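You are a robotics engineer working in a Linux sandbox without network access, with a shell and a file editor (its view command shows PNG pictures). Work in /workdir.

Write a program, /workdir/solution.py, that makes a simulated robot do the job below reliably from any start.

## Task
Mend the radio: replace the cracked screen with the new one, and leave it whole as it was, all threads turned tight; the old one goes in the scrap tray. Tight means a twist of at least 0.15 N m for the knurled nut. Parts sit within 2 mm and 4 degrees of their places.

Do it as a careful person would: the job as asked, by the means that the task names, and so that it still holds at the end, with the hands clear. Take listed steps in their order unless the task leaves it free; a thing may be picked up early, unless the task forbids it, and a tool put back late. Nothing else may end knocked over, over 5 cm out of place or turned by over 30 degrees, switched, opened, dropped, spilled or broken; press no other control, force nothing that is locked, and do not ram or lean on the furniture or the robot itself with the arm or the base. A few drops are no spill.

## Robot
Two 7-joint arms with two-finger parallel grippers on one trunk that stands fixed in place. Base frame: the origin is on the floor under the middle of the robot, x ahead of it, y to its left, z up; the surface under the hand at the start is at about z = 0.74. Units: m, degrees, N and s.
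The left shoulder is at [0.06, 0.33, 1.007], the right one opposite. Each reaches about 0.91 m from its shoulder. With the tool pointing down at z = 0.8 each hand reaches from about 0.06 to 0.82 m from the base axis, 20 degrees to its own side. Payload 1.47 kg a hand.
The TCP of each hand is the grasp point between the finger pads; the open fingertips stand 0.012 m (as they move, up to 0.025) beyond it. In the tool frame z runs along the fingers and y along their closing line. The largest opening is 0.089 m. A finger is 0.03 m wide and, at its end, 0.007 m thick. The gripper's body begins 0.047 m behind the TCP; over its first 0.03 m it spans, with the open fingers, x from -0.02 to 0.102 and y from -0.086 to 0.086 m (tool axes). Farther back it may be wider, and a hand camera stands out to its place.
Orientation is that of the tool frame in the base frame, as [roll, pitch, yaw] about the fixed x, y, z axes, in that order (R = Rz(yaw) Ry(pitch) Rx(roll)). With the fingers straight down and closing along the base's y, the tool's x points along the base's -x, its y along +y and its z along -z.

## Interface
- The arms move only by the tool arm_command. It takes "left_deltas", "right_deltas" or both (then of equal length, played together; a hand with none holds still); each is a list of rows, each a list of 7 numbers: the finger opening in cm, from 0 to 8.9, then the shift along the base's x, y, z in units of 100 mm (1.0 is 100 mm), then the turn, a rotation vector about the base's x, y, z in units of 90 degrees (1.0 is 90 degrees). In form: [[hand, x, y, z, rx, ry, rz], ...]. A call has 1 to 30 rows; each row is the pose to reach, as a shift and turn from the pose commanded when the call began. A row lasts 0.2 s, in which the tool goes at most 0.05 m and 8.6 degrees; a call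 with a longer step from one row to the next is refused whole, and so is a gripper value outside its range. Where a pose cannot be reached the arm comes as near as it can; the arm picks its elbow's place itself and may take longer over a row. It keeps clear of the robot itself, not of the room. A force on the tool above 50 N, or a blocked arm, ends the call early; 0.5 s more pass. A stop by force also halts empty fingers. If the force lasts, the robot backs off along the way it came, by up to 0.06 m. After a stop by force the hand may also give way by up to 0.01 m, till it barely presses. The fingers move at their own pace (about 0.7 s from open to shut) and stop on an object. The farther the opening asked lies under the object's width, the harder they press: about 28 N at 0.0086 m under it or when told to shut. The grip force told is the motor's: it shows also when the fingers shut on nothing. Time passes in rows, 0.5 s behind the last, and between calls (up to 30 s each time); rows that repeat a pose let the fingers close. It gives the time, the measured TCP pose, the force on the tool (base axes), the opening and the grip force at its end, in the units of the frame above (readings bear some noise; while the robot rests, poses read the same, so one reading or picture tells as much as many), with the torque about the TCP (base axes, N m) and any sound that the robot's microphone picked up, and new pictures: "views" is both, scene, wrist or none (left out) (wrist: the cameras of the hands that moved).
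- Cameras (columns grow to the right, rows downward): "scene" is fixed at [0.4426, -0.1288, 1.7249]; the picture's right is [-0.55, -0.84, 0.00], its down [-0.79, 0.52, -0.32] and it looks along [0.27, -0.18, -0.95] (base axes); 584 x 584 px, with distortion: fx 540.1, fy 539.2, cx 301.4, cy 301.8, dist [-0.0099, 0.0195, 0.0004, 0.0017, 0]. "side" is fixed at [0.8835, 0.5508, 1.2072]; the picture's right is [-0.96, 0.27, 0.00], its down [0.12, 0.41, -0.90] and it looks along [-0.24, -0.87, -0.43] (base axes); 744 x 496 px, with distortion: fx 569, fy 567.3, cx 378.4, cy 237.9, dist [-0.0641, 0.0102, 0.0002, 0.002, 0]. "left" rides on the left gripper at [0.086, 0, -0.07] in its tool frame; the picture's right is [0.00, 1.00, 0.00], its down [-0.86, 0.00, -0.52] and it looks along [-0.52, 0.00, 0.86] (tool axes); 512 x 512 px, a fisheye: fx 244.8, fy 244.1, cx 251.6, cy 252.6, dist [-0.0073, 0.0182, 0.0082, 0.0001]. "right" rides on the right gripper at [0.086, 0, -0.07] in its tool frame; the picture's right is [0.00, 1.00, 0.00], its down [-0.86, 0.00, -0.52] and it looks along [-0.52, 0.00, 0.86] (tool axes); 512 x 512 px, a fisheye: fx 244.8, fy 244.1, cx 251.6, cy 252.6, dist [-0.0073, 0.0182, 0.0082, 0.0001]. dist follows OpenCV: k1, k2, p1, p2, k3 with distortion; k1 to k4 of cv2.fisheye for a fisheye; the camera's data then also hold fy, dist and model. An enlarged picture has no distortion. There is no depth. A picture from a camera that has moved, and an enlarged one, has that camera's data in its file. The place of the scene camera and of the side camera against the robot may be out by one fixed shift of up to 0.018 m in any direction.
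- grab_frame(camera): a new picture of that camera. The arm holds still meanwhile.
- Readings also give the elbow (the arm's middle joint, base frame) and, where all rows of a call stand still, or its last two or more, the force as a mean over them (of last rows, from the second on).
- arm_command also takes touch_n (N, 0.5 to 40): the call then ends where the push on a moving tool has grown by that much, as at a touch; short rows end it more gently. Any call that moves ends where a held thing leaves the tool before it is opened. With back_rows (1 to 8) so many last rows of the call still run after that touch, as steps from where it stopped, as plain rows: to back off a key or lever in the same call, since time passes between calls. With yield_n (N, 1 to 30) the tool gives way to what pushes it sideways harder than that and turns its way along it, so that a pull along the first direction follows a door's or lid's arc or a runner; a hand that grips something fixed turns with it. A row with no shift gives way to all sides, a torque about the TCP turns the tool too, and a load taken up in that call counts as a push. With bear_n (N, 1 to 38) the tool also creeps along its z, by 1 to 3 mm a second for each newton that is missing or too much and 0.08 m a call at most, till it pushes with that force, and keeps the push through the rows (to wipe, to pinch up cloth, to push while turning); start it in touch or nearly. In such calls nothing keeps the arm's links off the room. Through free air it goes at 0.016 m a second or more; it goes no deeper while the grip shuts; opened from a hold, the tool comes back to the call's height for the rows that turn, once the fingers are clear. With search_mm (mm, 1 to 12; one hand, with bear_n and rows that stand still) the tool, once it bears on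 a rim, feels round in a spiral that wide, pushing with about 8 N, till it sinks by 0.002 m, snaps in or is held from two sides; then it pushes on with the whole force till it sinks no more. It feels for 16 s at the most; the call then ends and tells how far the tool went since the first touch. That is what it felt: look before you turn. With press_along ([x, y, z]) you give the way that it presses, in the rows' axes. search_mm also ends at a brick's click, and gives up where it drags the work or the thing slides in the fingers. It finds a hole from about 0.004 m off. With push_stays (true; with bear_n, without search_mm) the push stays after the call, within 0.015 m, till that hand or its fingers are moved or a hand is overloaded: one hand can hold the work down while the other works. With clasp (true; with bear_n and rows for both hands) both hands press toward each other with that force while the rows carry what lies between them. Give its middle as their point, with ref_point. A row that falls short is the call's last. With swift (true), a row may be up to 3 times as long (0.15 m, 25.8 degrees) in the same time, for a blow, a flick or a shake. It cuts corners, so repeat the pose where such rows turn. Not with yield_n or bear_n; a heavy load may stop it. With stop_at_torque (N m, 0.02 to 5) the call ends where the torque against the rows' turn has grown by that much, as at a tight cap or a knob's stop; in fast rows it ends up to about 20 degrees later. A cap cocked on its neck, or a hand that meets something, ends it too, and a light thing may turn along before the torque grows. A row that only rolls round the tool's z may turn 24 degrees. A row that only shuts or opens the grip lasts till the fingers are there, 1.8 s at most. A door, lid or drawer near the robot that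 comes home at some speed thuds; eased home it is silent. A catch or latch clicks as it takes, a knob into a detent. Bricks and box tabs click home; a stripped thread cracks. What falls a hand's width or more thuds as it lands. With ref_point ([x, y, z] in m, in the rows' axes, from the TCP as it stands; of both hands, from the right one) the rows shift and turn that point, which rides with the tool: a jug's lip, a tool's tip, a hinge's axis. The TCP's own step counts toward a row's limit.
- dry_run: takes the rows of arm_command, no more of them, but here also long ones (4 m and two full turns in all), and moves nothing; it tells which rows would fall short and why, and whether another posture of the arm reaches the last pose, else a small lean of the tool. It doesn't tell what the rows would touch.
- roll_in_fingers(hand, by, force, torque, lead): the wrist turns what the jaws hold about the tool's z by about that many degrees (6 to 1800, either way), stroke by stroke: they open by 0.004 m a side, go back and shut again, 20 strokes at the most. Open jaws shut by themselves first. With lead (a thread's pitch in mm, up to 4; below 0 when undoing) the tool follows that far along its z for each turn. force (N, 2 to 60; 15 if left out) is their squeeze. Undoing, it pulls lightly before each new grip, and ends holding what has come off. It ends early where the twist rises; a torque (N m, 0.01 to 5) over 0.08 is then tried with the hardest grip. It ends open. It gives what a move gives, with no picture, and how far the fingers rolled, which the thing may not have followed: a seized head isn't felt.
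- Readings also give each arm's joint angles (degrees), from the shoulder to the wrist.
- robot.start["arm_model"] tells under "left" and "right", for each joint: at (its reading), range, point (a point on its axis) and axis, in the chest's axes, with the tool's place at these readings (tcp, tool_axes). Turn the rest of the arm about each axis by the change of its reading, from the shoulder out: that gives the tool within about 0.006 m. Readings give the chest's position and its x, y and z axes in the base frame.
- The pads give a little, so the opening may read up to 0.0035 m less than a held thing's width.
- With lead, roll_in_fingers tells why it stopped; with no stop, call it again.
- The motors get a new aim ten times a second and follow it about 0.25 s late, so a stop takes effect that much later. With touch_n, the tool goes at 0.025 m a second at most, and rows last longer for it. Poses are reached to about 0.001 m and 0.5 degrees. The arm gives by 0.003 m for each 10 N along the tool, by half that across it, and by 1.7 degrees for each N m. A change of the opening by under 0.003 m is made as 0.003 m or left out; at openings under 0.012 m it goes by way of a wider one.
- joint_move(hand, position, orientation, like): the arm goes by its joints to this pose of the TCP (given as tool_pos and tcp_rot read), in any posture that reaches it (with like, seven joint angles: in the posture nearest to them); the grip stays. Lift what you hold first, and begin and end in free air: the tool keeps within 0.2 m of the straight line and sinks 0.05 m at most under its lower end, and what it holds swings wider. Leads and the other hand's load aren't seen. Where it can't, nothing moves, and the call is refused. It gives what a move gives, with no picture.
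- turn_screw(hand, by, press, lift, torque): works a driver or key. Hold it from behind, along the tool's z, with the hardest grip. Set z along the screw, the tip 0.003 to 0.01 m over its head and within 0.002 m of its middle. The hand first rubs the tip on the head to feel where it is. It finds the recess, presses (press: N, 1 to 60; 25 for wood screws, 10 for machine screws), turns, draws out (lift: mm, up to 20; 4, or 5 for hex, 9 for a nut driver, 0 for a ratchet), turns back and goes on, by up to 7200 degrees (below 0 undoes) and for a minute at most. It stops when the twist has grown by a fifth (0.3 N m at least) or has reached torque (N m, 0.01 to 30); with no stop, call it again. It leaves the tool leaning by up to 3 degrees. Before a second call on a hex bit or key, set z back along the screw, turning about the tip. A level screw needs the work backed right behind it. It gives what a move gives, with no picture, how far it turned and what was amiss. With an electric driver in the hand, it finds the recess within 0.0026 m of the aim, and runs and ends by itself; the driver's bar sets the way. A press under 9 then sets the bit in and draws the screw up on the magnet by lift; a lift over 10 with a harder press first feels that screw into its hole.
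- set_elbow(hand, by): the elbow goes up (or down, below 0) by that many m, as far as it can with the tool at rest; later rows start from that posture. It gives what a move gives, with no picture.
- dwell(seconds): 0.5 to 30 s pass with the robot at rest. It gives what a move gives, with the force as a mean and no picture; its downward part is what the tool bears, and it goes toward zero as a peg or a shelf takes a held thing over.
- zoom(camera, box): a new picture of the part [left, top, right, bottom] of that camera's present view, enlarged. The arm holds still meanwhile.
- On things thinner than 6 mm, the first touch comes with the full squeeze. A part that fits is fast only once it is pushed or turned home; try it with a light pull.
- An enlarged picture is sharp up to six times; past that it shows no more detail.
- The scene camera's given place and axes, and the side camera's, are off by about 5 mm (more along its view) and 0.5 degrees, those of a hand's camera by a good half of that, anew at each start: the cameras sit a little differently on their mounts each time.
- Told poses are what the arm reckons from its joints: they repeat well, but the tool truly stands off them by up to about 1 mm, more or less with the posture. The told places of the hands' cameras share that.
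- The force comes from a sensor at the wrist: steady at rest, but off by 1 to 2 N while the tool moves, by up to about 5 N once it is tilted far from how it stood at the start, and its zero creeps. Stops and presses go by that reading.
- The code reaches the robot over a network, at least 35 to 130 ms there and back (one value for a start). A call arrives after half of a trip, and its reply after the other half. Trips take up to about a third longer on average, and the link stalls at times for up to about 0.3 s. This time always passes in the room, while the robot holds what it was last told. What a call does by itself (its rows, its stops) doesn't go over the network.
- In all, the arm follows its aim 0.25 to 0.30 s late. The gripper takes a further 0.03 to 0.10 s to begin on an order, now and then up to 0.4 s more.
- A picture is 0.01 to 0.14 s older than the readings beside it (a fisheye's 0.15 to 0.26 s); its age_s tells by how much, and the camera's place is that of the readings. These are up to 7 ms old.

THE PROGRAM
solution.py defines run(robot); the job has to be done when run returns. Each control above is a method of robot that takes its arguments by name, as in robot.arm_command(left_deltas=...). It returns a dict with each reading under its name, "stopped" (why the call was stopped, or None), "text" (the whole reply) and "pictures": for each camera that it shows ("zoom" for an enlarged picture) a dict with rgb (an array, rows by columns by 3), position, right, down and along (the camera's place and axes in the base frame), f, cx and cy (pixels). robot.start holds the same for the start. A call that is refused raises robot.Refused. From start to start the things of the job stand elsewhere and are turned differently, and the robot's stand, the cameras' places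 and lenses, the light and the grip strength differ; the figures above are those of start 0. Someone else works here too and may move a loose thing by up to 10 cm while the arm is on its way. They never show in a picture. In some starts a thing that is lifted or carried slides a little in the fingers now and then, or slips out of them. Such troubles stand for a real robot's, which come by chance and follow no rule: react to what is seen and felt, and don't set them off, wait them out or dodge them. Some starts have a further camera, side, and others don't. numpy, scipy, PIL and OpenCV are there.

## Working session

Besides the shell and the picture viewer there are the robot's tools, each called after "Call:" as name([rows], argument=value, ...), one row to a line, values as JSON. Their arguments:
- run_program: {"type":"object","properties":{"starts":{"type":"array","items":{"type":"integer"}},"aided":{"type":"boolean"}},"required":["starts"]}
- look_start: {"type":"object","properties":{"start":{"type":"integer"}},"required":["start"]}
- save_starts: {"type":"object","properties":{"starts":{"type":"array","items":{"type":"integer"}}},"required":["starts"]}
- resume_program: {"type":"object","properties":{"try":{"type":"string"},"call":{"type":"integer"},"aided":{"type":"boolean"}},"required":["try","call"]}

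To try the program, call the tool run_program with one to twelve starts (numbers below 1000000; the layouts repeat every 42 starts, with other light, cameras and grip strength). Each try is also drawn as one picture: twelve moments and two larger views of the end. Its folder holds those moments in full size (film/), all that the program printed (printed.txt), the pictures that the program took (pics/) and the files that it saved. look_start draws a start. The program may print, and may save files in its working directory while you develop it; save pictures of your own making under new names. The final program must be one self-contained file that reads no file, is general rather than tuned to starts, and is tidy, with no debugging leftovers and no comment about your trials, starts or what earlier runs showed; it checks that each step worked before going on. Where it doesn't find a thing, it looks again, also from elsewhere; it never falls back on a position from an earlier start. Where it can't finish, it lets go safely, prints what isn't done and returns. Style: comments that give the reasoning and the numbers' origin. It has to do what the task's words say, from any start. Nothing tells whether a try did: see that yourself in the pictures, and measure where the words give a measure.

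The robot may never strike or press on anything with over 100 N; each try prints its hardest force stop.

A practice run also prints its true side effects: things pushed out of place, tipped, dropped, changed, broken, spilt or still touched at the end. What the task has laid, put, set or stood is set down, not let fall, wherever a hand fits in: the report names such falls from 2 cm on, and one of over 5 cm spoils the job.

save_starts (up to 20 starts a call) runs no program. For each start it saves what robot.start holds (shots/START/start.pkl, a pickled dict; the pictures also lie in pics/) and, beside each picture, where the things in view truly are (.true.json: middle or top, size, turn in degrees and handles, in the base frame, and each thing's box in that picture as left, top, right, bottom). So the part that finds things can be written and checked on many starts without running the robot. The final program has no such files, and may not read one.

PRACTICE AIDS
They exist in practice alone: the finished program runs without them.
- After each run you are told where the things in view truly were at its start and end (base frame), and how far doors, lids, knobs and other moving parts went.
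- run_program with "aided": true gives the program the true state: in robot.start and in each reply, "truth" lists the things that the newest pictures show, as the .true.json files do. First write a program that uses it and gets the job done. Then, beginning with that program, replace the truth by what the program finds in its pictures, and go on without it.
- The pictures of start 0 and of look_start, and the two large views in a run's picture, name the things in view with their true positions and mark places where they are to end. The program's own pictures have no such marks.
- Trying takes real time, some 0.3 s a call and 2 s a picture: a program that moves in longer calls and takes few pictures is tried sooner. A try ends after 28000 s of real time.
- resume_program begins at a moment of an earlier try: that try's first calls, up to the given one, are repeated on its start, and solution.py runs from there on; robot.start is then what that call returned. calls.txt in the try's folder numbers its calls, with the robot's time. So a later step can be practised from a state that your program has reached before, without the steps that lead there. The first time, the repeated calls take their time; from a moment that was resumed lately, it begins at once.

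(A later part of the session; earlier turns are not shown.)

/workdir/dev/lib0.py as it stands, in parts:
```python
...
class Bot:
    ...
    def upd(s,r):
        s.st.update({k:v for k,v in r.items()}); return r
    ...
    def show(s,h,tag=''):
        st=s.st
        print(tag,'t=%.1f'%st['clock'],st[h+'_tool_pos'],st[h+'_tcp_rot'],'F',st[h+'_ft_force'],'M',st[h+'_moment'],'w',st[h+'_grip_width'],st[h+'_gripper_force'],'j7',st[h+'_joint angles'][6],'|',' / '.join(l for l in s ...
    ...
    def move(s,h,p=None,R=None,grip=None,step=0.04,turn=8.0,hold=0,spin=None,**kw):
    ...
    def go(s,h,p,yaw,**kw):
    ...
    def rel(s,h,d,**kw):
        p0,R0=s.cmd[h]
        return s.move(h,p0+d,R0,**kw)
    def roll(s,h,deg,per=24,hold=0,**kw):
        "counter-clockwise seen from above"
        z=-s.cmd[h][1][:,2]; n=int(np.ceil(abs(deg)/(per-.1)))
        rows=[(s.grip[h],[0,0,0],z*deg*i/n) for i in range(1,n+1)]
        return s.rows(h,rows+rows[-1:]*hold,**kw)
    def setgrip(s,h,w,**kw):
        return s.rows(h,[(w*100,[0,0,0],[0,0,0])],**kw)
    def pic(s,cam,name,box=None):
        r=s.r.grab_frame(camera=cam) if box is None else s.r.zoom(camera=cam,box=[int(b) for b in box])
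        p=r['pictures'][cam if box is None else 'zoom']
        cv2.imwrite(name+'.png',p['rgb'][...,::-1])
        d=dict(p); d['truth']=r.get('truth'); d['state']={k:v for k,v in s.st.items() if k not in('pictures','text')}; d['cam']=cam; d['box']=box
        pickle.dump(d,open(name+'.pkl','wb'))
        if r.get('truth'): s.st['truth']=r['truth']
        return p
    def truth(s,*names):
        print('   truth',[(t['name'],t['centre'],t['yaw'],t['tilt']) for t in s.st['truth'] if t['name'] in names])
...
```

Call:
resume_program(try="runs/014_start0", call=262, aided=true)

```text
start 0: the program ran to its end; ended at 578 s after 72 calls; force stops 0; side effects: none; picture: runs/015_start0/film.png
truly, at the start (base frame, m): radio body middle [0.633, -0.318, 0.773], turned -63.0 degrees; new screen middle [0.694, -0.12, 0.749], turned -157.0 degrees; screen frame middle [0.574, -0.348, 0.775], turned -63.0 degrees; face plate middle [0.615, -0.327, 0.783], turned -63.0 degrees; knurled nut middle [0.541, -0.293, 0.789], turned -63.0 degrees; knurled nut middle [0.6, -0.407, 0.789], turned -63.0 degrees; cracked screen middle [0.574, -0.348, 0.77], turned -63.0 degrees; scrap top [0.789, 0.009, 0.744], turned -90.0 degrees; scrap tray middle [0.789, 0.009, 0.752], turned -90.0 degrees
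truly, at the end (base frame, m): radio body middle [0.631, -0.317, 0.773], turned -64.0 degrees; new screen middle [0.694, -0.12, 0.749], turned -157.0 degrees; screen frame middle [0.572, -0.347, 0.775], turned -64.0 degrees; face plate middle [0.613, -0.326, 0.783], turned -64.0 degrees; knurled nut middle [0.54, -0.29, 0.789], turned -175.0 degrees; knurled nut middle [0.596, -0.405, 0.789], turned 124.0 degrees; cracked screen middle [0.572, -0.346, 0.77], turned -64.0 degrees; scrap top [0.789, 0.009, 0.744], turned -90.0 degrees; scrap tray middle [0.789, 0.009, 0.752], turned -90.0 degrees
topped: the twist at the wrist rose to the torque asked for
{'left_mean force': [0.17, 0.71, -0.44], 'right_mean force': [0.56, 0.38, -0.04], 'fingers rolled': 9.0, 'strokes': 2}
   truth [('radio body', [0.631, -0.317, 0.773], -64.0, 0), ('knurled nut', [0.54, -0.29, 0.789], -154.0, 0), ('knurled nut', [0.596, -0.405, 0.789], 124.0, 0)]
rif t=533.4 [0.5407, -0.2908, 0.8079] [-179.9, -0.3, -16.9] F [0.4, 0.4, 0.2] M [-0.06, 0.06, 0.0] w 0.0355 0.1 j7 25.2 | fingers rolled: 1.0 / strokes: 2 / stopped: the twist at the wrist rose to the torque asked for
{'left_mean force': [0.17, 0.75, -0.32], 'right_mean force': [0.56, 0.33, 0.03], 'fingers rolled': 1.0, 'strokes': 2}
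   truth [('radio body', [0.631, -0.317, 0.773], -64.0, 0), ('knurled nut', [0.54, -0.29, 0.789], -161.0, 0), ('knurled nut', [0.596, -0.405, 0.789], 124.0, 0)]
[0.24, 0.15, 0.19, 0.09, 0.0, 0.1] {'left_mean force': [0.14, 0.77, -0.36], 'right_mean force': [0.38, 0.33, 0.63]}
   truth [('radio body', [0.631, -0.317, 0.773], -64.0, 0), ('knurled nut', [0.54, -0.29, 0.789], -162.0, 0), ('knurled nut', [0.596, -0.405, 0.789], 124.0, 0)]
[0.27, 0.15, 0.21, 0.22, 0.2, 0.1] {'left_mean force': [0.11, 0.77, -0.29], 'right_mean force': [0.5, 0.21, 0.8]}
   truth [('radio body', [0.631, -0.317, 0.773], -64.0, 0), ('knurled nut', [0.54, -0.29, 0.789], -165.0, 0), ('knurled nut', [0.596, -0.405, 0.789], 124.0, 0)]
[0.17, 0.12, 0.1, 0.06, 0.19, 0.12] {'left_mean force': [0.19, 0.73, -0.3], 'right_mean force': [-0.1, 0.36, 0.59]}
   truth [('radio body', [0.631, -0.317, 0.773], -64.0, 0), ('knurled nut', [0.54, -0.29, 0.789], -166.0, 0), ('knurled nut', [0.596, -0.405, 0.789], 124.0, 0)]
[0.21, 0.16, 0.17, 0.15, 0.04, 0.04] {'left_mean force': [0.15, 0.74, -0.31], 'right_mean force': [0.18, 0.07, 0.71]}
   truth [('radio body', [0.631, -0.317, 0.773], -64.0, 0), ('knurled nut', [0.54, -0.29, 0.789], -167.0, 0), ('knurled nut', [0.596, -0.405, 0.789], 124.0, 0)]
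[0.07, 0.05, 0.04, 0.05, 0.05, 0.04] {'left_mean force': [0.16, 0.8, -0.3], 'right_mean force': [0.41, 0.22, 0.03]}
   truth [('radio body', [0.631, -0.317, 0.773], -64.0, 0), ('knurled nut', [0.54, -0.29, 0.789], -171.0, 0), ('knurled nut', [0.596, -0.405, 0.789], 124.0, 0)]
[0.05, 0.04, 0.05, 0.05, 0.03, 0.03] {'left_mean force': [0.26, 0.84, -0.24], 'right_mean force': [0.44, 0.1, 0.23]}
   truth [('radio body', [0.631, -0.317, 0.773], -64.0, 0), ('knurled nut', [0.54, -0.29, 0.789], -175.0, 0), ('knurled nut', [0.596, -0.405, 0.789], 124.0, 0)]
```

```bash
cd /workdir; d=$(ls -d runs/* | tail -1); echo $d; sed 's/stopped in row \([0-9]*\) (right hand): the force.*/touch\1/' $d/printed.txt | head -n -10; tail -1 $d/calls.txt
```

```text
runs/015_start0
   truth [('radio body', [0.631, -0.317, 0.773], -64.0, 0), ('knurled nut', [0.54, -0.29, 0.792], 44.0, 0), ('knurled nut', [0.596, -0.405, 0.789], 124.0, 0)]
turned t=448.8 [0.54, -0.291, 0.8116] [179.8, 0.0, -137.3] F [2.0, 0.2, -2.1] M [-0.05, 0.09, 0.01] w 0.0248 28.1 j7 142.9 | 
turned t=459.9 [0.5406, -0.2908, 0.8109] [179.6, 0.2, -137.1] F [1.8, 0.3, -0.2] M [-0.06, 0.1, 0.03] w 0.0248 27.7 j7 142.6 | 
turned t=471.1 [0.5405, -0.2909, 0.8098] [179.6, 0.1, -137.0] F [1.4, 0.2, -0.1] M [-0.07, 0.08, 0.02] w 0.0241 28.2 j7 142.5 | 
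   truth [('radio body', [0.631, -0.317, 0.773], -64.0, 0), ('knurled nut', [0.54, -0.291, 0.79], -136.0, 0), ('knurled nut', [0.596, -0.406, 0.789], 124.0, 0)]
rif t=508.8 [0.5404, -0.2902, 0.8085] [179.6, -0.2, 12.5] F [0.3, 0.2, 0.1] M [-0.04, 0.05, 0.0] w 0.0366 0.1 j7 -2.1 | fingers rolled: 360.0 / strokes: 4
{'left_mean force': [0.13, 0.74, -0.43], 'right_mean force': [0.33, 0.26, 0.01], 'fingers rolled': 360.0, 'strokes': 4}
   truth [('radio body', [0.631, -0.317, 0.773], -64.0, 0), ('knurled nut', [0.54, -0.29, 0.789], -132.0, 0), ('knurled nut', [0.596, -0.405, 0.789], 124.0, 0)]
rif t=521.5 [0.5404, -0.2905, 0.8082] [179.9, -0.3, -9.9] F [0.5, 0.4, 0.0] M [-0.06, 0.08, 0.0] w 0.0359 0.1 j7 18.8 | fingers rolled: 9.0 / strokes: 2 / stopped: the twist at the wrist rose to the torque asked for
{'left_mean force': [0.17, 0.71, -0.44], 'right_mean force': [0.56, 0.38, -0.04], 'fingers rolled': 9.0, 'strokes': 2}
   truth [('radio body', [0.631, -0.317, 0.773], -64.0, 0), ('knurled nut', [0.54, -0.29, 0.789], -154.0, 0), ('knurled nut', [0.596, -0.405, 0.789], 124.0, 0)]
rif t=533.4 [0.5407, -0.2908, 0.8079] [-179.9, -0.3, -16.9] F [0.4, 0.4, 0.2] M [-0.06, 0.06, 0.0] w 0.0355 0.1 j7 25.2 | fingers rolled: 1.0 / strokes: 2 / stopped: the twist at the wrist rose to the torque asked for
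{'left_mean force': [0.17, 0.75, -0.32], 'right_mean force': [0.56, 0.33, 0.03], 'fingers rolled': 1.0, 'strokes': 2}
   truth [('radio body', [0.631, -0.317, 0.773], -64.0, 0), ('knurled nut', [0.54, -0.29, 0.789], -161.0, 0), ('knurled nut', [0.596, -0.405, 0.789], 124.0, 0)]
[0.24, 0.15, 0.19, 0.09, 0.0, 0.1] {'left_mean force': [0.14, 0.77, -0.36], 'right_mean force': [0.38, 0.33, 0.63]}
   truth [('radio body', [0.631, -0.317, 0.773], -64.0, 0), ('knurled nut', [0.54, -0.29, 0.789], -162.0, 0), ('knurled nut', [0.596, -0.405, 0.789], 124.0, 0)]
334 578.3 s arm_command
```

```bash
cd /workdir; cat > dev/e10.py <<'E'
def run(robot):
    b=Bot(robot); h='right'
    b.pic(h,'t'); b.truth('knurled nut','radio body')
    n=np.array([t['centre'] for t in b.st['truth'] if t['name']=='knurled nut' and t['centre'][1]>-.35][0]); n[2]=.74
    b.go(h,n+[0,0,.11],27,grip=.04); b.roll(h,b.st['right_joint angles'][6]+150)
    b.move(h,n+[0,0,.072],step=.02)
    for i in range(4):
        b.setgrip(h,.01); b.roll(h,-300); b.show(h,'turned'); b.setgrip(h,.036); b.roll(h,300); b.rel(h,[0,0,-.0006])
    b.setgrip(h,.01)
    def nut():
        b.pic(h,'t0',[176,200,336,360]); return [(t['centre'][2],t['yaw']) for t in b.st['truth'] if t['name']=='knurled nut' and t['centre'][1]>-.35]
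    for j in range(36):
        r=b.roll(h,-6,hold=1); m=[b.st['right_moment'][2]]; ex=r['text'].split('chest axes')[1].split('\n')[1:]
        for q in range(3):
            r=b.upd(robot.dwell(seconds=.5)); m.append(b.st['right_moment'][2]); ex+=r['text'].split('chest axes')[1].split('\n')[1:]
        print((j+1)*6,m,nut(),r['right_mean force'],r['right_grip_width'],ex,[k for k in r if k not in robot.start and 'mean' not in k])
    b.setgrip(h,.036); b.rel(h,[0,0,.05])
E
cat dev/lib0.py dev/e10.py > solution.py
```

```text
(no output)
```

Call:
resume_program(try="runs/014_start0", call=262, aided=true)

```text
start 0: the program ran to its end; ended at 655 s after 207 calls; force stops 0; side effects: none; picture: runs/016_start0/film.png
truly, at the start (base frame, m): radio body middle [0.633, -0.318, 0.773], turned -63.0 degrees; new screen middle [0.694, -0.12, 0.749], turned -157.0 degrees; screen frame middle [0.574, -0.348, 0.775], turned -63.0 degrees; face plate middle [0.615, -0.327, 0.783], turned -63.0 degrees; knurled nut middle [0.541, -0.293, 0.789], turned -63.0 degrees; knurled nut middle [0.6, -0.407, 0.789], turned -63.0 degrees; cracked screen middle [0.574, -0.348, 0.77], turned -63.0 degrees; scrap top [0.789, 0.009, 0.744], turned -90.0 degrees; scrap tray middle [0.789, 0.009, 0.752], turned -90.0 degrees
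truly, at the end (base frame, m): radio body middle [0.631, -0.318, 0.773], turned -64.0 degrees; new screen middle [0.694, -0.12, 0.749], turned -157.0 degrees; screen frame middle [0.572, -0.347, 0.775], turned -64.0 degrees; face plate middle [0.613, -0.327, 0.783], turned -64.0 degrees; knurled nut middle [0.54, -0.291, 0.789], turned -175.0 degrees; knurled nut middle [0.596, -0.406, 0.789], turned 124.0 degrees; cracked screen middle [0.572, -0.346, 0.77], turned -64.0 degrees; scrap top [0.789, 0.009, 0.744], turned -90.0 degrees; scrap tray middle [0.789, 0.009, 0.752], turned -90.0 degrees
106.0)] [-1.69, -2.05, 0.42] 0.0248 [] []
36 [0.01, 0.02, 0.0, 0.0] [(0.789, -112.0)] [-1.8, -2.05, 0.7] 0.0248 [] []
42 [0.02, 0.01, 0.01, 0.01] [(0.789, -118.0)] [-1.62, -1.85, 0.9] 0.0248 [] []
48 [0.03, 0.0, 0.02, 0.03] [(0.789, -124.0)] [-1.57, -2.43, 0.77] 0.0248 [] []
54 [0.05, 0.01, 0.02, 0.03] [(0.789, -130.0)] [-1.42, -1.9, 0.84] 0.0248 [] []
60 [0.07, 0.04, 0.03, 0.02] [(0.789, -136.0)] [0.41, 0.49, 0.18] 0.0248 [] []
66 [0.04, 0.04, 0.06, 0.04] [(0.789, -142.0)] [0.21, 0.3, 0.27] 0.0248 [] []
72 [0.12, 0.06, 0.03, 0.05] [(0.789, -148.0)] [0.82, 0.34, 0.36] 0.0248 [] []
78 [0.2, 0.05, 0.07, 0.05] [(0.789, -152.0)] [0.58, 1.28, 0.54] 0.0248 [] []
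84 [0.09, 0.02, 0.04, -0.01] [(0.789, -152.0)] [-2.22, -1.83, 0.54] 0.0248 [] []
90 [0.02, 0.02, -0.02, -0.02] [(0.789, -152.0)] [0.23, 2.14, 0.38] 0.0248 [] []
96 [-0.03, 0.01, -0.02, 0.01] [(0.789, -152.0)] [-1.61, -2.39, 0.86] 0.0241 [] []
102 [0.24, 0.16, 0.02, 0.06] [(0.789, -154.0)] [1.5, 1.66, 0.53] 0.0241 [] []
108 [0.26, 0.05, 0.07, 0.07] [(0.789, -159.0)] [0.65, 0.5, 0.3] 0.0241 [] []
114 [0.3, 0.13, 0.04, 0.06] [(0.789, -164.0)] [0.67, -0.05, 0.4] 0.0241 [] []
120 [0.25, 0.11, 0.09, 0.19] [(0.789, -165.0)] [0.76, -0.3, 0.29] 0.0244 [] []
126 [0.1, 0.0, 0.1, 0.15] [(0.789, -165.0)] [2.07, 0.53, 0.03] 0.0248 [] []
132 [0.17, -0.04, -0.04, 0.05] [(0.789, -165.0)] [-1.0, -0.05, 0.25] 0.0248 [] []
138 [0.01, -0.08, -0.01, -0.03] [(0.789, -165.0)] [1.3, 0.2, 0.23] 0.0248 [] []
144 [-0.03, -0.15, -0.04, -0.05] [(0.789, -165.0)] [-0.26, -0.21, 0.03] 0.0241 [] []
150 [0.23, 0.23, 0.16, 0.16] [(0.789, -165.0)] [0.41, 1.1, 0.34] 0.0241 [] []
156 [0.21, 0.14, 0.03, 0.19] [(0.789, -166.0)] [0.45, -0.03, 0.13] 0.0244 [] []
162 [0.16, 0.21, 0.16, 0.09] [(0.789, -167.0)] [0.66, 0.95, 0.08] 0.0248 [] []
168 [0.12, -0.01, -0.06, 0.01] [(0.789, -167.0)] [-2.26, 1.74, -0.03] 0.0248 [] []
174 [0.1, 0.01, 0.03, -0.04] [(0.789, -167.0)] [-0.19, 0.39, 0.14] 0.0248 [] []
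180 [0.07, 0.02, -0.01, -0.03] [(0.79, -166.0)] [-2.33, 1.29, -0.28] 0.0244 [] []
186 [0.21, 0.2, 0.09, 0.12] [(0.789, -167.0)] [0.5, 0.71, -0.81] 0.0237 [] []
192 [0.37, 0.28, 0.2, 0.18] [(0.79, -169.0)] [-0.87, 2.1, -0.34] 0.0241 [] []
198 [0.25, 0.19, 0.14, 0.13] [(0.79, -170.0)] [1.03, 0.82, -1.11] 0.0244 [] []
204 [0.24, 0.16, 0.11, 0.08] [(0.79, -170.0)] [-0.21, 1.31, -0.76] 0.0248 [] []
210 [0.16, 0.11, 0.07, 0.06] [(0.791, -170.0)] [-0.13, 1.06, -0.81] 0.0248 [] []
216 [0.08, 0.04, 0.0, -0.02] [(0.79, -176.0)] [0.48, 0.23, -1.09] 0.0248 [] []
```

```bash
cd /workdir; d=$(ls -d runs/* | tail -1); echo $d; cat $d/printed.txt | head -n -20; tail -1 $d/calls.txt
```

```text
runs/016_start0
   truth [('radio body', [0.631, -0.317, 0.773], -64.0, 0), ('knurled nut', [0.54, -0.29, 0.792], 44.0, 0), ('knurled nut', [0.596, -0.405, 0.789], 124.0, 0)]
turned t=448.5 [0.5403, -0.2901, 0.8114] [179.8, 0.0, -137.3] F [0.8, -0.1, -1.7] M [-0.04, 0.09, -0.01] w 0.0248 27.8 j7 142.8 | 
turned t=459.6 [0.541, -0.2898, 0.8106] [179.6, 0.1, -137.2] F [0.9, 0.2, -0.1] M [-0.02, 0.09, 0.01] w 0.0248 27.5 j7 142.4 | 
turned t=470.2 [0.5405, -0.2903, 0.81] [179.6, 0.0, -137.2] F [0.8, 1.1, -0.1] M [-0.11, 0.08, 0.03] w 0.0241 27.7 j7 142.5 | 
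turned t=480.6 [0.5402, -0.2908, 0.8097] [179.6, 0.2, -137.1] F [1.6, 0.2, -1.5] M [-0.06, 0.06, 0.02] w 0.0248 27.4 j7 142.2 | 
6 [0.01, 0.01, 0.0, 0.0] [(0.789, -82.0)] [-1.73, -1.91, 0.7] 0.0248 [] []
12 [0.01, 0.0, 0.03, 0.03] [(0.789, -88.0)] [-1.85, -1.89, 0.44] 0.0248 [] []
18 [0.01, 0.01, 0.02, 0.02] [(0.789, -94.0)] [-1.78, -2.13, 0.87] 0.0248 [] []
24 [0.01, 0.01, 0.01, 0.02] [(0.789, -100.0)] [-1.7, -1.72, 0.88] 0.0248 [] []
30 [0.01, 0.0, 0.03, -0.01] [(0.789, -106.0)] [-1.69, -2.05, 0.42] 0.0248 [] []
36 [0.01, 0.02, 0.0, 0.0] [(0.789, -112.0)] [-1.8, -2.05, 0.7] 0.0248 [] []
42 [0.02, 0.01, 0.01, 0.01] [(0.789, -118.0)] [-1.62, -1.85, 0.9] 0.0248 [] []
48 [0.03, 0.0, 0.02, 0.03] [(0.789, -124.0)] [-1.57, -2.43, 0.77] 0.0248 [] []
54 [0.05, 0.01, 0.02, 0.03] [(0.789, -130.0)] [-1.42, -1.9, 0.84] 0.0248 [] []
60 [0.07, 0.04, 0.03, 0.02] [(0.789, -136.0)] [0.41, 0.49, 0.18] 0.0248 [] []
66 [0.04, 0.04, 0.06, 0.04] [(0.789, -142.0)] [0.21, 0.3, 0.27] 0.0248 [] []
72 [0.12, 0.06, 0.03, 0.05] [(0.789, -148.0)] [0.82, 0.34, 0.36] 0.0248 [] []
78 [0.2, 0.05, 0.07, 0.05] [(0.789, -152.0)] [0.58, 1.28, 0.54] 0.0248 [] []
84 [0.09, 0.02, 0.04, -0.01] [(0.789, -152.0)] [-2.22, -1.83, 0.54] 0.0248 [] []
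90 [0.02, 0.02, -0.02, -0.02] [(0.789, -152.0)] [0.23, 2.14, 0.38] 0.0248 [] []
96 [-0.03, 0.01, -0.02, 0.01] [(0.789, -152.0)] [-1.61, -2.39, 0.86] 0.0241 [] []
469 654.5 s arm_command
```

```bash
cd /workdir; ls; ls dev runs; cat dev/lib0.py; cat dev/ortho.py; cat tab.py mont.py
```

```text
dev
mont.py
pics
runs
shots
solution.py
start0
tab.py
v
dev:
e1.py
e10.py
e2.py
e3.py
e4.py
e5.py
e6.py
e7.py
e8.py
e9.py
lib0.py
ortho.py

runs:
002_start1
005_start11
006_start0
007_start0
008_start0
009_start0
010_start0
011_start0
012_start0
013_start0
014_start0
015_start0
016_start0
import numpy as np, cv2, pickle, time
from scipy.spatial.transform import Rotation as Rot
np.set_printoptions(precision=4,suppress=True,linewidth=200)
def down(yaw):
    "tool pointing down with its x axis at azimuth yaw (deg)"
    a=np.radians(yaw);c,s=np.cos(a),np.sin(a)
    return np.array([[c,s,0],[s,-c,0],[0,0,-1.]])
def rz(deg):
    a=np.radians(deg);c,s=np.cos(a),np.sin(a)
    return np.array([[c,-s,0],[s,c,0],[0,0,1.]])
class Bot:
    def __init__(s,robot):
        s.r=robot; s.st=dict(robot.start); s.grip={h:min(8.9,s.st[h+'_grip_width']*100) for h in('left','right')}
        s.cmd={h:s.pose(h) for h in('left','right')}
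    def upd(s,r):
        s.st.update({k:v for k,v in r.items()}); return r
    def pose(s,h):
        return np.array(s.st[h+'_tool_pos'],float),Rot.from_euler('xyz',s.st[h+'_tcp_rot'],degrees=True).as_matrix()
    def show(s,h,tag=''):
        st=s.st
        print(tag,'t=%.1f'%st['clock'],st[h+'_tool_pos'],st[h+'_tcp_rot'],'F',st[h+'_ft_force'],'M',st[h+'_moment'],'w',st[h+'_grip_width'],st[h+'_gripper_force'],'j7',st[h+'_joint angles'][6],'|',' / '.join(l for l in st['text'].split('chest axes')[1].split('\n')[1:])[:300])
    def rows(s,h,rows,**kw):
        p0,R0=s.cmd[h]
        r=s.upd(s.r.arm_command(**{h+'_deltas':[[float(g),*[float(x)*10 for x in d],*[float(x)/90 for x in rv]] for g,d,rv in rows]},**kw))
        g,d,rv=rows[-1]; d=np.array(d,float); rv=np.array(rv,float)
        p,R=s.pose(h)
        if r['stopped']:
            if np.linalg.norm(d)>0: d=d*((p-p0)@d)/(d@d)
            if np.linalg.norm(rv)>0:
                u=rv/np.linalg.norm(rv); rv=u*(Rot.from_matrix(R@R0.T).as_rotvec(degrees=True)@u)
        s.cmd[h]=(p0+d,Rot.from_rotvec(rv,degrees=True).as_matrix()@R0); s.grip[h]=g
        if 'bear_n' in kw: s.cmd[h]=(p,s.cmd[h][1])
        return r
    def move(s,h,p=None,R=None,grip=None,step=0.04,turn=8.0,hold=0,spin=None,**kw):
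        p0,R0=s.cmd[h]
        p=p0 if p is None else np.array(p,float); R=R0 if R is None else R
        if grip is not None: s.grip[h]=grip*100
        rv=Rot.from_matrix(R@R0.T).as_rotvec(degrees=True)
        if spin is not None: rv=np.array([0,0,spin])
        n=max(1,int(np.ceil(max(np.linalg.norm(p-p0)/step,np.linalg.norm(rv)/turn))))
        if n+hold>30:
            k=(30-hold)/n*.9
            r=s.move(h,p0+(p-p0)*k,Rot.from_rotvec(rv*k,degrees=True).as_matrix()@R0,step=step,turn=turn,spin=None if spin is None else spin*k,**kw)
            if r['stopped']: return r
            return s.move(h,p,R,step=step,turn=turn,hold=hold,**kw)
        rows=[(s.grip[h],(p-p0)*i/n,rv*i/n) for i in range(1,n+1)]
        return s.rows(h,rows+rows[-1:]*hold,**kw)
    def go(s,h,p,yaw,**kw):
        p0,R0=s.cmd[h]; sh=np.array([.06,.33 if h=='left' else -.33])
        az=lambda q:np.degrees(np.arctan2(q[1]-sh[1],q[0]-sh[0]))
        y0=np.degrees(np.arctan2(R0[1,0],R0[0,0])); d=(yaw-y0+180)%360-180
        sg=1 if h=='left' else -1
        j=s.st[h+'_joint angles'][6]+sg*(d-(az(p)-az(p0)))
        if abs(j)>180: d-=sg*np.sign(j)*360
        if abs(d)>150:
            s.move(h,p,rz(d)@R0,spin=d,**kw)
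        return s.move(h,p,down(yaw),**kw)
    def rel(s,h,d,**kw):
        p0,R0=s.cmd[h]
        return s.move(h,p0+d,R0,**kw)
    def roll(s,h,deg,per=24,hold=0,**kw):
        "counter-clockwise seen from above"
        z=-s.cmd[h][1][:,2]; n=int(np.ceil(abs(deg)/(per-.1)))
        rows=[(s.grip[h],[0,0,0],z*deg*i/n) for i in range(1,n+1)]
        return s.rows(h,rows+rows[-1:]*hold,**kw)
    def setgrip(s,h,w,**kw):
        return s.rows(h,[(w*100,[0,0,0],[0,0,0])],**kw)
    def pic(s,cam,name,box=None):
        r=s.r.grab_frame(camera=cam) if box is None else s.r.zoom(camera=cam,box=[int(b) for b in box])
        p=r['pictures'][cam if box is None else 'zoom']
        cv2.imwrite(name+'.png',p['rgb'][...,::-1])
        d=dict(p); d['truth']=r.get('truth'); d['state']={k:v for k,v in s.st.items() if k not in('pictures','text')}; d['cam']=cam; d['box']=box
        pickle.dump(d,open(name+'.pkl','wb'))
        if r.get('truth'): s.st['truth']=r['truth']
        return p
    def truth(s,*names):
        print('   truth',[(t['name'],t['centre'],t['yaw'],t['tilt']) for t in s.st['truth'] if t['name'] in names])
def project(pic,P):
    v=np.atleast_2d(P)-pic['position']
    x,y,z=v@pic['right'],v@pic['down'],v@pic['along']
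    d=pic.get('dist')
    if pic.get('model')=='fisheye':
        r=np.hypot(x,y);t=np.arctan2(r,z)
        k=t*(1+d[0]*t**2+d[1]*t**4+d[2]*t**6+d[3]*t**8)/np.maximum(r,1e-12)
        a,b=x*k,y*k
    else:
        a,b=x/z,y/z
        if d is not None:
            r2=a*a+b*b;k=1+d[0]*r2+d[1]*r2**2+d[4]*r2**3
            a,b=a*k+2*d[2]*a*b+d[3]*(r2+2*a*a),b*k+d[2]*(r2+2*b*b)+2*d[3]*a*b
    return np.stack([pic['cx']+pic['f']*a,pic['cy']+pic.get('fy',pic['f'])*b],-1)
def radio_from_truth(T):
    loc={'radio body':[(0,.02)],'face plate':[(0,0)],'screen frame':[(0,-.046)],'knurled nut':[(-.064,-.05),(.064,-.05)]}
    pl=[t for t in T if t['name']=='face plate'][0]; yaw=pl['yaw']
    nuts=[np.array(t['centre']) for t in T if t['name']=='knurled nut']
    R=rz(yaw)
    cs=[np.array(pl['centre'])]+[sum(nuts)/2-R@[0,-.05,0]]*2+[np.array(t['centre'])-R@[0,-.046,0] for t in T if t['name']=='screen frame']+[np.array(t['centre'])-R@[0,.02,0] for t in T if t['name']=='radio body']
    c=np.mean(cs,0);c[2]=0.74
    return c,yaw
import sys; sys.path.insert(0,'/workdir/dev')
from lib0 import *
def load(f): return pickle.load(open(f,'rb'))
def ortho(pic,c,yaw,z,xr,yr,res=0.0002,grid=True,gain=1.6):
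    xs=np.arange(xr[0],xr[1],res); ys=np.arange(yr[1],yr[0],-res)
    X,Y=np.meshgrid(xs,ys); P=np.stack([X.ravel(),Y.ravel(),0*X.ravel()],1)@rz(yaw).T+[c[0],c[1],z]
    uv=project(pic,P).reshape(*X.shape,2).astype(np.float32)
    im=cv2.remap(pic['rgb'],uv[...,0],uv[...,1],cv2.INTER_CUBIC)
    im=(255*np.clip(im/255.*gain,0,1)**.75).astype(np.uint8)[...,::-1].copy()
    if grid:
        for x in np.arange(np.ceil(xr[0]*100),xr[1]*100):
            u=int(round((x/100-xr[0])/res)); im[::4,min(u,im.shape[1]-1)]=(0,255,255); cv2.putText(im,'%d'%(x*10),(u+2,12),0,.4,(0,255,255))
        for y in np.arange(np.ceil(yr[0]*100),yr[1]*100):
            v=int(round((yr[1]-y/100)/res)); im[min(v,im.shape[0]-1),::4]=(0,255,255); cv2.putText(im,'%d'%(y*10),(2,v-2),0,.4,(0,255,255))
    return im
import json,glob,pickle,numpy as np
def truth(i):
    T={}
    for f in sorted(glob.glob(f'shots/{i}/pics/*.true.json')):
        for t in json.load(open(f))['things']:
            T.setdefault(t['name'],t)
    return T
if __name__=='__main__':
  SL=np.array([.06,.33]);SR=np.array([.06,-.33])
  for i in range(42):
    T=truth(i)
    c=np.array(T['face plate']['centre'][:2]);a=np.radians(T['face plate']['yaw'])
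    R=np.array([[np.cos(a),-np.sin(a)],[np.sin(a),np.cos(a)]])
    d=lambda p:'%.3f/%.3f'%(np.linalg.norm(p-SR),np.linalg.norm(p-SL))
    lug=c+R@[0,0]
    az=np.degrees(np.arctan2(*(lug-SR)[::-1]))
    print(i,'lug',d(lug),'n1',d(c+R@[-.064,-.05]),'n2',d(c+R@[.064,-.05]),'new',d(np.array(T['new screen']['centre'][:2])),'tray',d(np.array(T['scrap']['top'][:2])), 'rel yaw %d'%(T['face plate']['yaw']+90-az), 'tray' if 'scrap tray' in T else 'fixed?')
import sys,cv2,numpy as np,glob
def mont(files,out='v/m.png',cols=3,size=512):
    ims=[]
    for f in files:
        i=cv2.imread(f)
        k=size/max(i.shape[:2]); i=cv2.resize(i,None,fx=k,fy=k,interpolation=cv2.INTER_AREA if k<1 else cv2.INTER_CUBIC)
        i=cv2.copyMakeBorder(i,0,size-i.shape[0],0,size-i.shape[1],0)
        cv2.putText(i,f.split('/')[-1][:-4],(5,20),0,.6,(0,255,255),2); ims.append(i)
    while len(ims)%cols: ims.append(ims[0]*0)
    cv2.imwrite(out,np.vstack([np.hstack(ims[j:j+cols]) for j in range(0,len(ims),cols)]))
if __name__=='__main__':
    mont(sys.argv[3:],cols=int(sys.argv[1]),size=int(sys.argv[2]))
```

```bash
cd /workdir; for f in dev/e5.py dev/e6.py dev/e7.py; do echo "=== $f"; cat $f; done; cat shots/0/pics/000_scene.true.json
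```

```text
=== dev/e5.py
def run(robot):
    b=Bot(robot); h='right'
    b.pic('scene','s0')
    T={t['name']:t for t in b.st['truth']}
    yaw=-63; R=rz(yaw); c=np.array([.6143,-.3264,.74])
    def views(tag,ctr,hh=.13,yaws=(0,90,180,270),box=[128,60,384,316]):
        for k,d in enumerate(yaws):
            b.go(h,ctr+[0,0,hh],yaw-90+d+10); b.pic(h,tag+str(k),box)
    views('A',c+R@[0,-.02,0],.15)
    lug=c+R@[0,.004,0]
    b.go(h,lug+[0,0,.11],yaw+90,grip=.035)
    b.move(h,lug+[0,0,.070],step=.02); b.show(h,'at lug'); b.pic(h,'pl0')
    b.setgrip(h,0); b.show(h,'grip')
    for k in range(4):
        b.rel(h,[0,0,.004],hold=2); b.show(h,'lift')
    b.rel(h,[0,0,.04],step=.01,hold=2); b.show(h,'lifted'); b.pic(h,'pl1'); b.pic('side','pl2',[330,130,490,290]); b.truth('face plate','radio body','screen frame')
    pk=np.array([.53,-.57,.74])
    b.move(h,pk+[0,0,.126]); b.move(h,pk+[0,0,.055],step=.02)
    b.move(h,pk+[0,0,.035],step=.003,touch_n=3); b.show(h,'down'); b.setgrip(h,.035); b.pic(h,'pl3'); b.truth('face plate','radio body','screen frame')
    b.rel(h,[0,0,.09])
    views('B',pk,.13,(270,180,90))
    views('C',c+R@[0,-.02,0],.14)
    fr=c+R@[0,-.046,0]
    b.go(h,fr+[0,0,.11],yaw+180,grip=.062); b.pic(h,'fr0',[156,150,356,350])
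    b.move(h,fr+[0,0,.052],step=.02); b.show(h,'at frame'); b.pic(h,'fr1',[146,170,366,390])
    b.setgrip(h,0); b.show(h,'grip')
    for k in range(4):
        b.rel(h,[0,0,.004],hold=2); b.show(h,'lift')
    b.rel(h,[0,0,.04],step=.01,hold=2); b.show(h,'lifted'); b.pic(h,'fr2',[146,170,366,390]); b.truth('cracked screen','radio body','screen frame')
    pk=np.array([.56,-.15,.74])
    b.move(h,pk+[0,0,.11]); b.move(h,pk+[0,0,.04],step=.02)
    b.move(h,pk+[0,0,.015],step=.003,touch_n=3); b.show(h,'down'); b.setgrip(h,.062); b.truth('face plate','radio body','screen frame')
    b.rel(h,[0,0,.07])
    views('D',pk,.08,(270,180,90),[176,150,336,310])
    views('E',fr,.11,(90,180,270),[156,130,356,330])
    b.go(h,fr+[0,0,.11],yaw+180,grip=.05)
    b.move(h,fr+[0,0,.053],step=.02); b.show(h,'at screen'); b.pic(h,'sc1',[146,170,366,390])
    b.setgrip(h,0); b.show(h,'grip')
    for k in range(4):
        b.rel(h,[0,0,.003],hold=2); b.show(h,'lift')
    b.rel(h,[0,0,.04],step=.01,hold=2); b.show(h,'lifted'); b.pic(h,'sc2',[146,170,366,390]); b.truth('cracked screen','radio body','screen frame')
    pk=np.array([.56,-.04,.74])
    b.move(h,pk+[0,0,.11]); b.move(h,pk+[0,0,.045],step=.02)
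    b.move(h,pk+[0,0,.015],step=.003,touch_n=3); b.show(h,'down'); b.setgrip(h,.062); b.truth('cracked screen','radio body','screen frame')
    b.rel(h,[0,0,.07])
    views('F',fr,.11,(270,180,90,0),[156,130,356,330])
    views('G',c+R@[0,-.02,0],.14)
=== dev/e6.py
def run(robot):
    b=Bot(robot); h='right'
    b.pic('scene','s0'); b.truth('radio body','new screen','cracked screen')
    yaw=-63; R=rz(yaw); c=np.array([.6146,-.3266,.74])
    fr=c+R@[0,-.046,0]
    pk=np.array([.56,-.0408,.74])
    b.go(h,pk+[0,0,.11],yaw+180,grip=.05)
    b.move(h,pk+[0,0,.032],step=.02); b.setgrip(h,0); b.show(h,'grip')
    b.move(h,pk+[0,0,.10]); b.move(h,fr+[0,0,.10]); b.pic(h,'sc0',[146,170,366,390]); b.truth('radio body','cracked screen')
    for off in [(0,0),(.001,0),(.002,0),(.003,0),(-.002,0),(0,.001),(0,.002),(0,-.001),(0,-.002)]:
        p=fr+R@[*off,0]
        b.move(h,p+[0,0,.062]); 
        b.move(h,p+[0,0,.048],step=.002,touch_n=3); b.show(h,'touch %s'%(off,))
        print('     local',(R.T@(b.pose(h)[0]-fr))*1000)
        if b.pose(h)[0][2]>.795:
            b.rows(h,[(0,[0,0,0],[0,0,0])]*10,bear_n=5); b.show(h,'   bear')
            print('     local',(R.T@(b.pose(h)[0]-fr))*1000)
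        b.move(h,b.cmd[h][0]+[0,0,.01],step=.003)
    p=fr+R@[.002,.002,0]
    b.move(h,p+[0,0,.062]); b.move(h,p+[0,0,.048],step=.002,touch_n=3); b.show(h,'touch')
    b.rows(h,[(0,[0,0,0],[0,0,0])]*5,bear_n=5,search_mm=4); b.show(h,'   search'); print('     local',(R.T@(b.pose(h)[0]-fr))*1000)
    b.pic(h,'sc1',[146,170,366,390]); b.truth('radio body','cracked screen')
    b.setgrip(h,.05); b.move(h,fr+[0,0,.11]); b.pic(h,'sc2',[146,170,366,390]); b.truth('radio body','cracked screen')
    pk=np.array([.56,-.1497,.74])
    b.go(h,pk+[0,0,.11],yaw+180,grip=.062)
    b.move(h,pk+[0,0,.0265],step=.02); b.setgrip(h,0); b.show(h,'grip')
    b.move(h,pk+[0,0,.10]); b.move(h,fr+[0,0,.10]); b.pic(h,'fr0',[146,170,366,390]); b.truth('radio body','screen frame')
    for off in [(0,0),(.001,0),(.002,0),(-.002,0),(0,.001),(0,.002),(0,-.002),(0,0)]:
        p=fr+R@[*off,0]
        b.move(h,p+[0,0,.072]); 
        b.move(h,p+[0,0,.046],step=.003,touch_n=3); b.show(h,'touch %s'%(off,))
        print('     local',(R.T@(b.pose(h)[0]-fr))*1000)
        if b.pose(h)[0][2]>.795:
            b.rows(h,[(0,[0,0,0],[0,0,0])]*10,bear_n=5); b.show(h,'   bear')
            print('     local',(R.T@(b.pose(h)[0]-fr))*1000)
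    b.setgrip(h,.062); b.move(h,fr+[0,0,.11]); b.pic(h,'fr2',[146,170,366,390]); b.truth('radio body','cracked screen','screen frame')
=== dev/e7.py
def run(robot):
    b=Bot(robot); h='right'
    yaw=-63; R=rz(yaw); c=np.array([.6143,-.3264,.74])
    for k,(pk,n) in enumerate([(np.array([.46,-.1493,.74]),np.array([.5993,-.4062,.74])),(np.array([.46,-.2193,.74]),np.array([.5412,-.2927,.74])+[.0015,0,0])]):
        b.go(h,pk+[0,0,.09],27,grip=.04); b.move(h,pk+[0,0,.028],step=.02); b.setgrip(h,.01); b.show(h,'grip')
        b.move(h,pk+[0,0,.10]); b.go(h,n+[0,0,.10],27)
        b.roll(h,b.st['right_joint angles'][6]+150); b.show(h,'wound')
        b.move(h,n+[0,0,.083]); b.pic(h,'n%d'%k,[176,200,336,360]); b.truth('knurled nut','radio body')
        b.move(h,n+[0,0,.068],step=.002,touch_n=3); b.show(h,'touch')
        b.rel(h,[0,0,-.001],hold=2); b.show(h,'press')
        b.pic(h,'m%d'%k,[176,200,336,360]); b.truth('knurled nut','radio body')
        for i in range(12):
            r=b.roll(h,-300,per=12 if i in(0,) or i>=6 else 24,stop_at_torque=.1,hold=2); b.show(h,'turned')
            if i<2:
                b.rel(h,[0,0,.003],hold=3); b.show(h,'pull'); b.rel(h,[0,0,-.003])
            if r['stopped']:
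                for j in range(8):
                    b.roll(h,-2,hold=3); b.show(h,'   +2')
                    if abs(b.st['right_moment'][2])>.28: break
                b.pic(h,'t%d'%k,[176,200,336,360]); b.truth('knurled nut','radio body')
                b.setgrip(h,.036); break
            b.setgrip(h,.036)
            b.roll(h,300); b.rel(h,[0,0,-.0008]); 
            b.setgrip(h,.01)
        b.rel(h,[0,0,.06]); b.pic(h,'u%d'%k,[176,200,336,360]); b.truth('knurled nut','radio body')
{"time_s": 0.0, "things": [{"name": "radio body", "centre": [0.633, -0.318, 0.773], "size": [0.17, 0.19, 0.066], "yaw": -63.0, "tilt": 0, "foot_top_z": [0.74, 0.806], "box": [279, 291, 387, 397]}, {"name": "new screen", "centre": [0.694, -0.12, 0.749], "size": [0.052, 0.032, 0.019], "yaw": -157.0, "tilt": 0, "foot_top_z": [0.74, 0.759], "box": [207, 349, 240, 379]}, {"name": "screen frame", "centre": [0.574, -0.348, 0.775], "size": [0.065, 0.045, 0.018], "yaw": -63.0, "tilt": 0, "foot_top_z": [0.766, 0.783], "box": [347, 328, 383, 367]}, {"name": "face plate", "centre": [0.615, -0.327, 0.783], "size": [0.17, 0.15, 0.034], "yaw": -63.0, "tilt": 0, "foot_top_z": [0.766, 0.8], "box": [286, 279, 399, 395]}, {"name": "knurled nut", "centre": [0.541, -0.293, 0.789], "size": [0.025, 0.024, 0.014], "yaw": -63.0, "tilt": 0, "foot_top_z": [0.782, 0.796], "box": [344, 370, 359, 385]}, {"name": "knurled nut", "centre": [0.6, -0.407, 0.789], "size": [0.025, 0.024, 0.014], "yaw": -63.0, "tilt": 0, "foot_top_z": [0.782, 0.796], "box": [378, 309, 392, 324]}, {"name": "cracked screen", "centre": [0.574, -0.348, 0.77], "size": [0.052, 0.032, 0.019], "yaw": -63.0, "tilt": 0, "foot_top_z": [0.761, 0.78], "box": [353, 333, 378, 361]}, {"name": "scrap", "top": [0.789, 0.009, 0.744], "size": [0.124, 0.094],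 "yaw": -90.0}, {"name": "scrap tray", "centre": [0.789, 0.009, 0.752], "size": [0.13, 0.1, 0.025], "yaw": -90.0, "tilt": 0, "foot_top_z": [0.74, 0.765], "box": [92, 318, 180, 399]}]}
```

```bash
cd /workdir; python mont.py 2 600 start0/pics/000_scene.png start0/pics/000_side.png start0/pics/000_right.png start0/pics/000_left.png; cp v/m.png v/m0.png; ls runs/011_start0; python mont.py 4 420 runs/011_start0/{A0,A2,pl0,pl1,B0,C0,C2,fr0,fr2,D0,E0,sc1,sc2,F0,G0,G2}.png
```

```text
A0.pkl
A0.png
A1.pkl
A1.png
A2.pkl
A2.png
A3.pkl
A3.png
B0.pkl
B0.png
B1.pkl
B1.png
B2.pkl
B2.png
C0.pkl
C0.png
C1.pkl
C1.png
C2.pkl
C2.png
C3.pkl
C3.png
D0.pkl
D0.png
D1.pkl
D1.png
D2.pkl
D2.png
E0.pkl
E0.png
E1.pkl
E1.png
E2.pkl
E2.png
F0.pkl
F0.png
F1.pkl
F1.png
F2.pkl
F2.png
F3.pkl
F3.png
G0.pkl
G0.png
G1.pkl
G1.png
G2.pkl
G2.png
G3.pkl
G3.png
calls.txt
film
film.png
fr0.pkl
fr0.png
fr1.pkl
fr1.png
fr2.pkl
fr2.png
pics
pl0.pkl
pl0.png
pl1.pkl
pl1.png
pl2.pkl
pl2.png
pl3.pkl
pl3.png
printed.txt
s0.pkl
s0.png
sc1.pkl
sc1.png
sc2.pkl
sc2.png
solution.py
```

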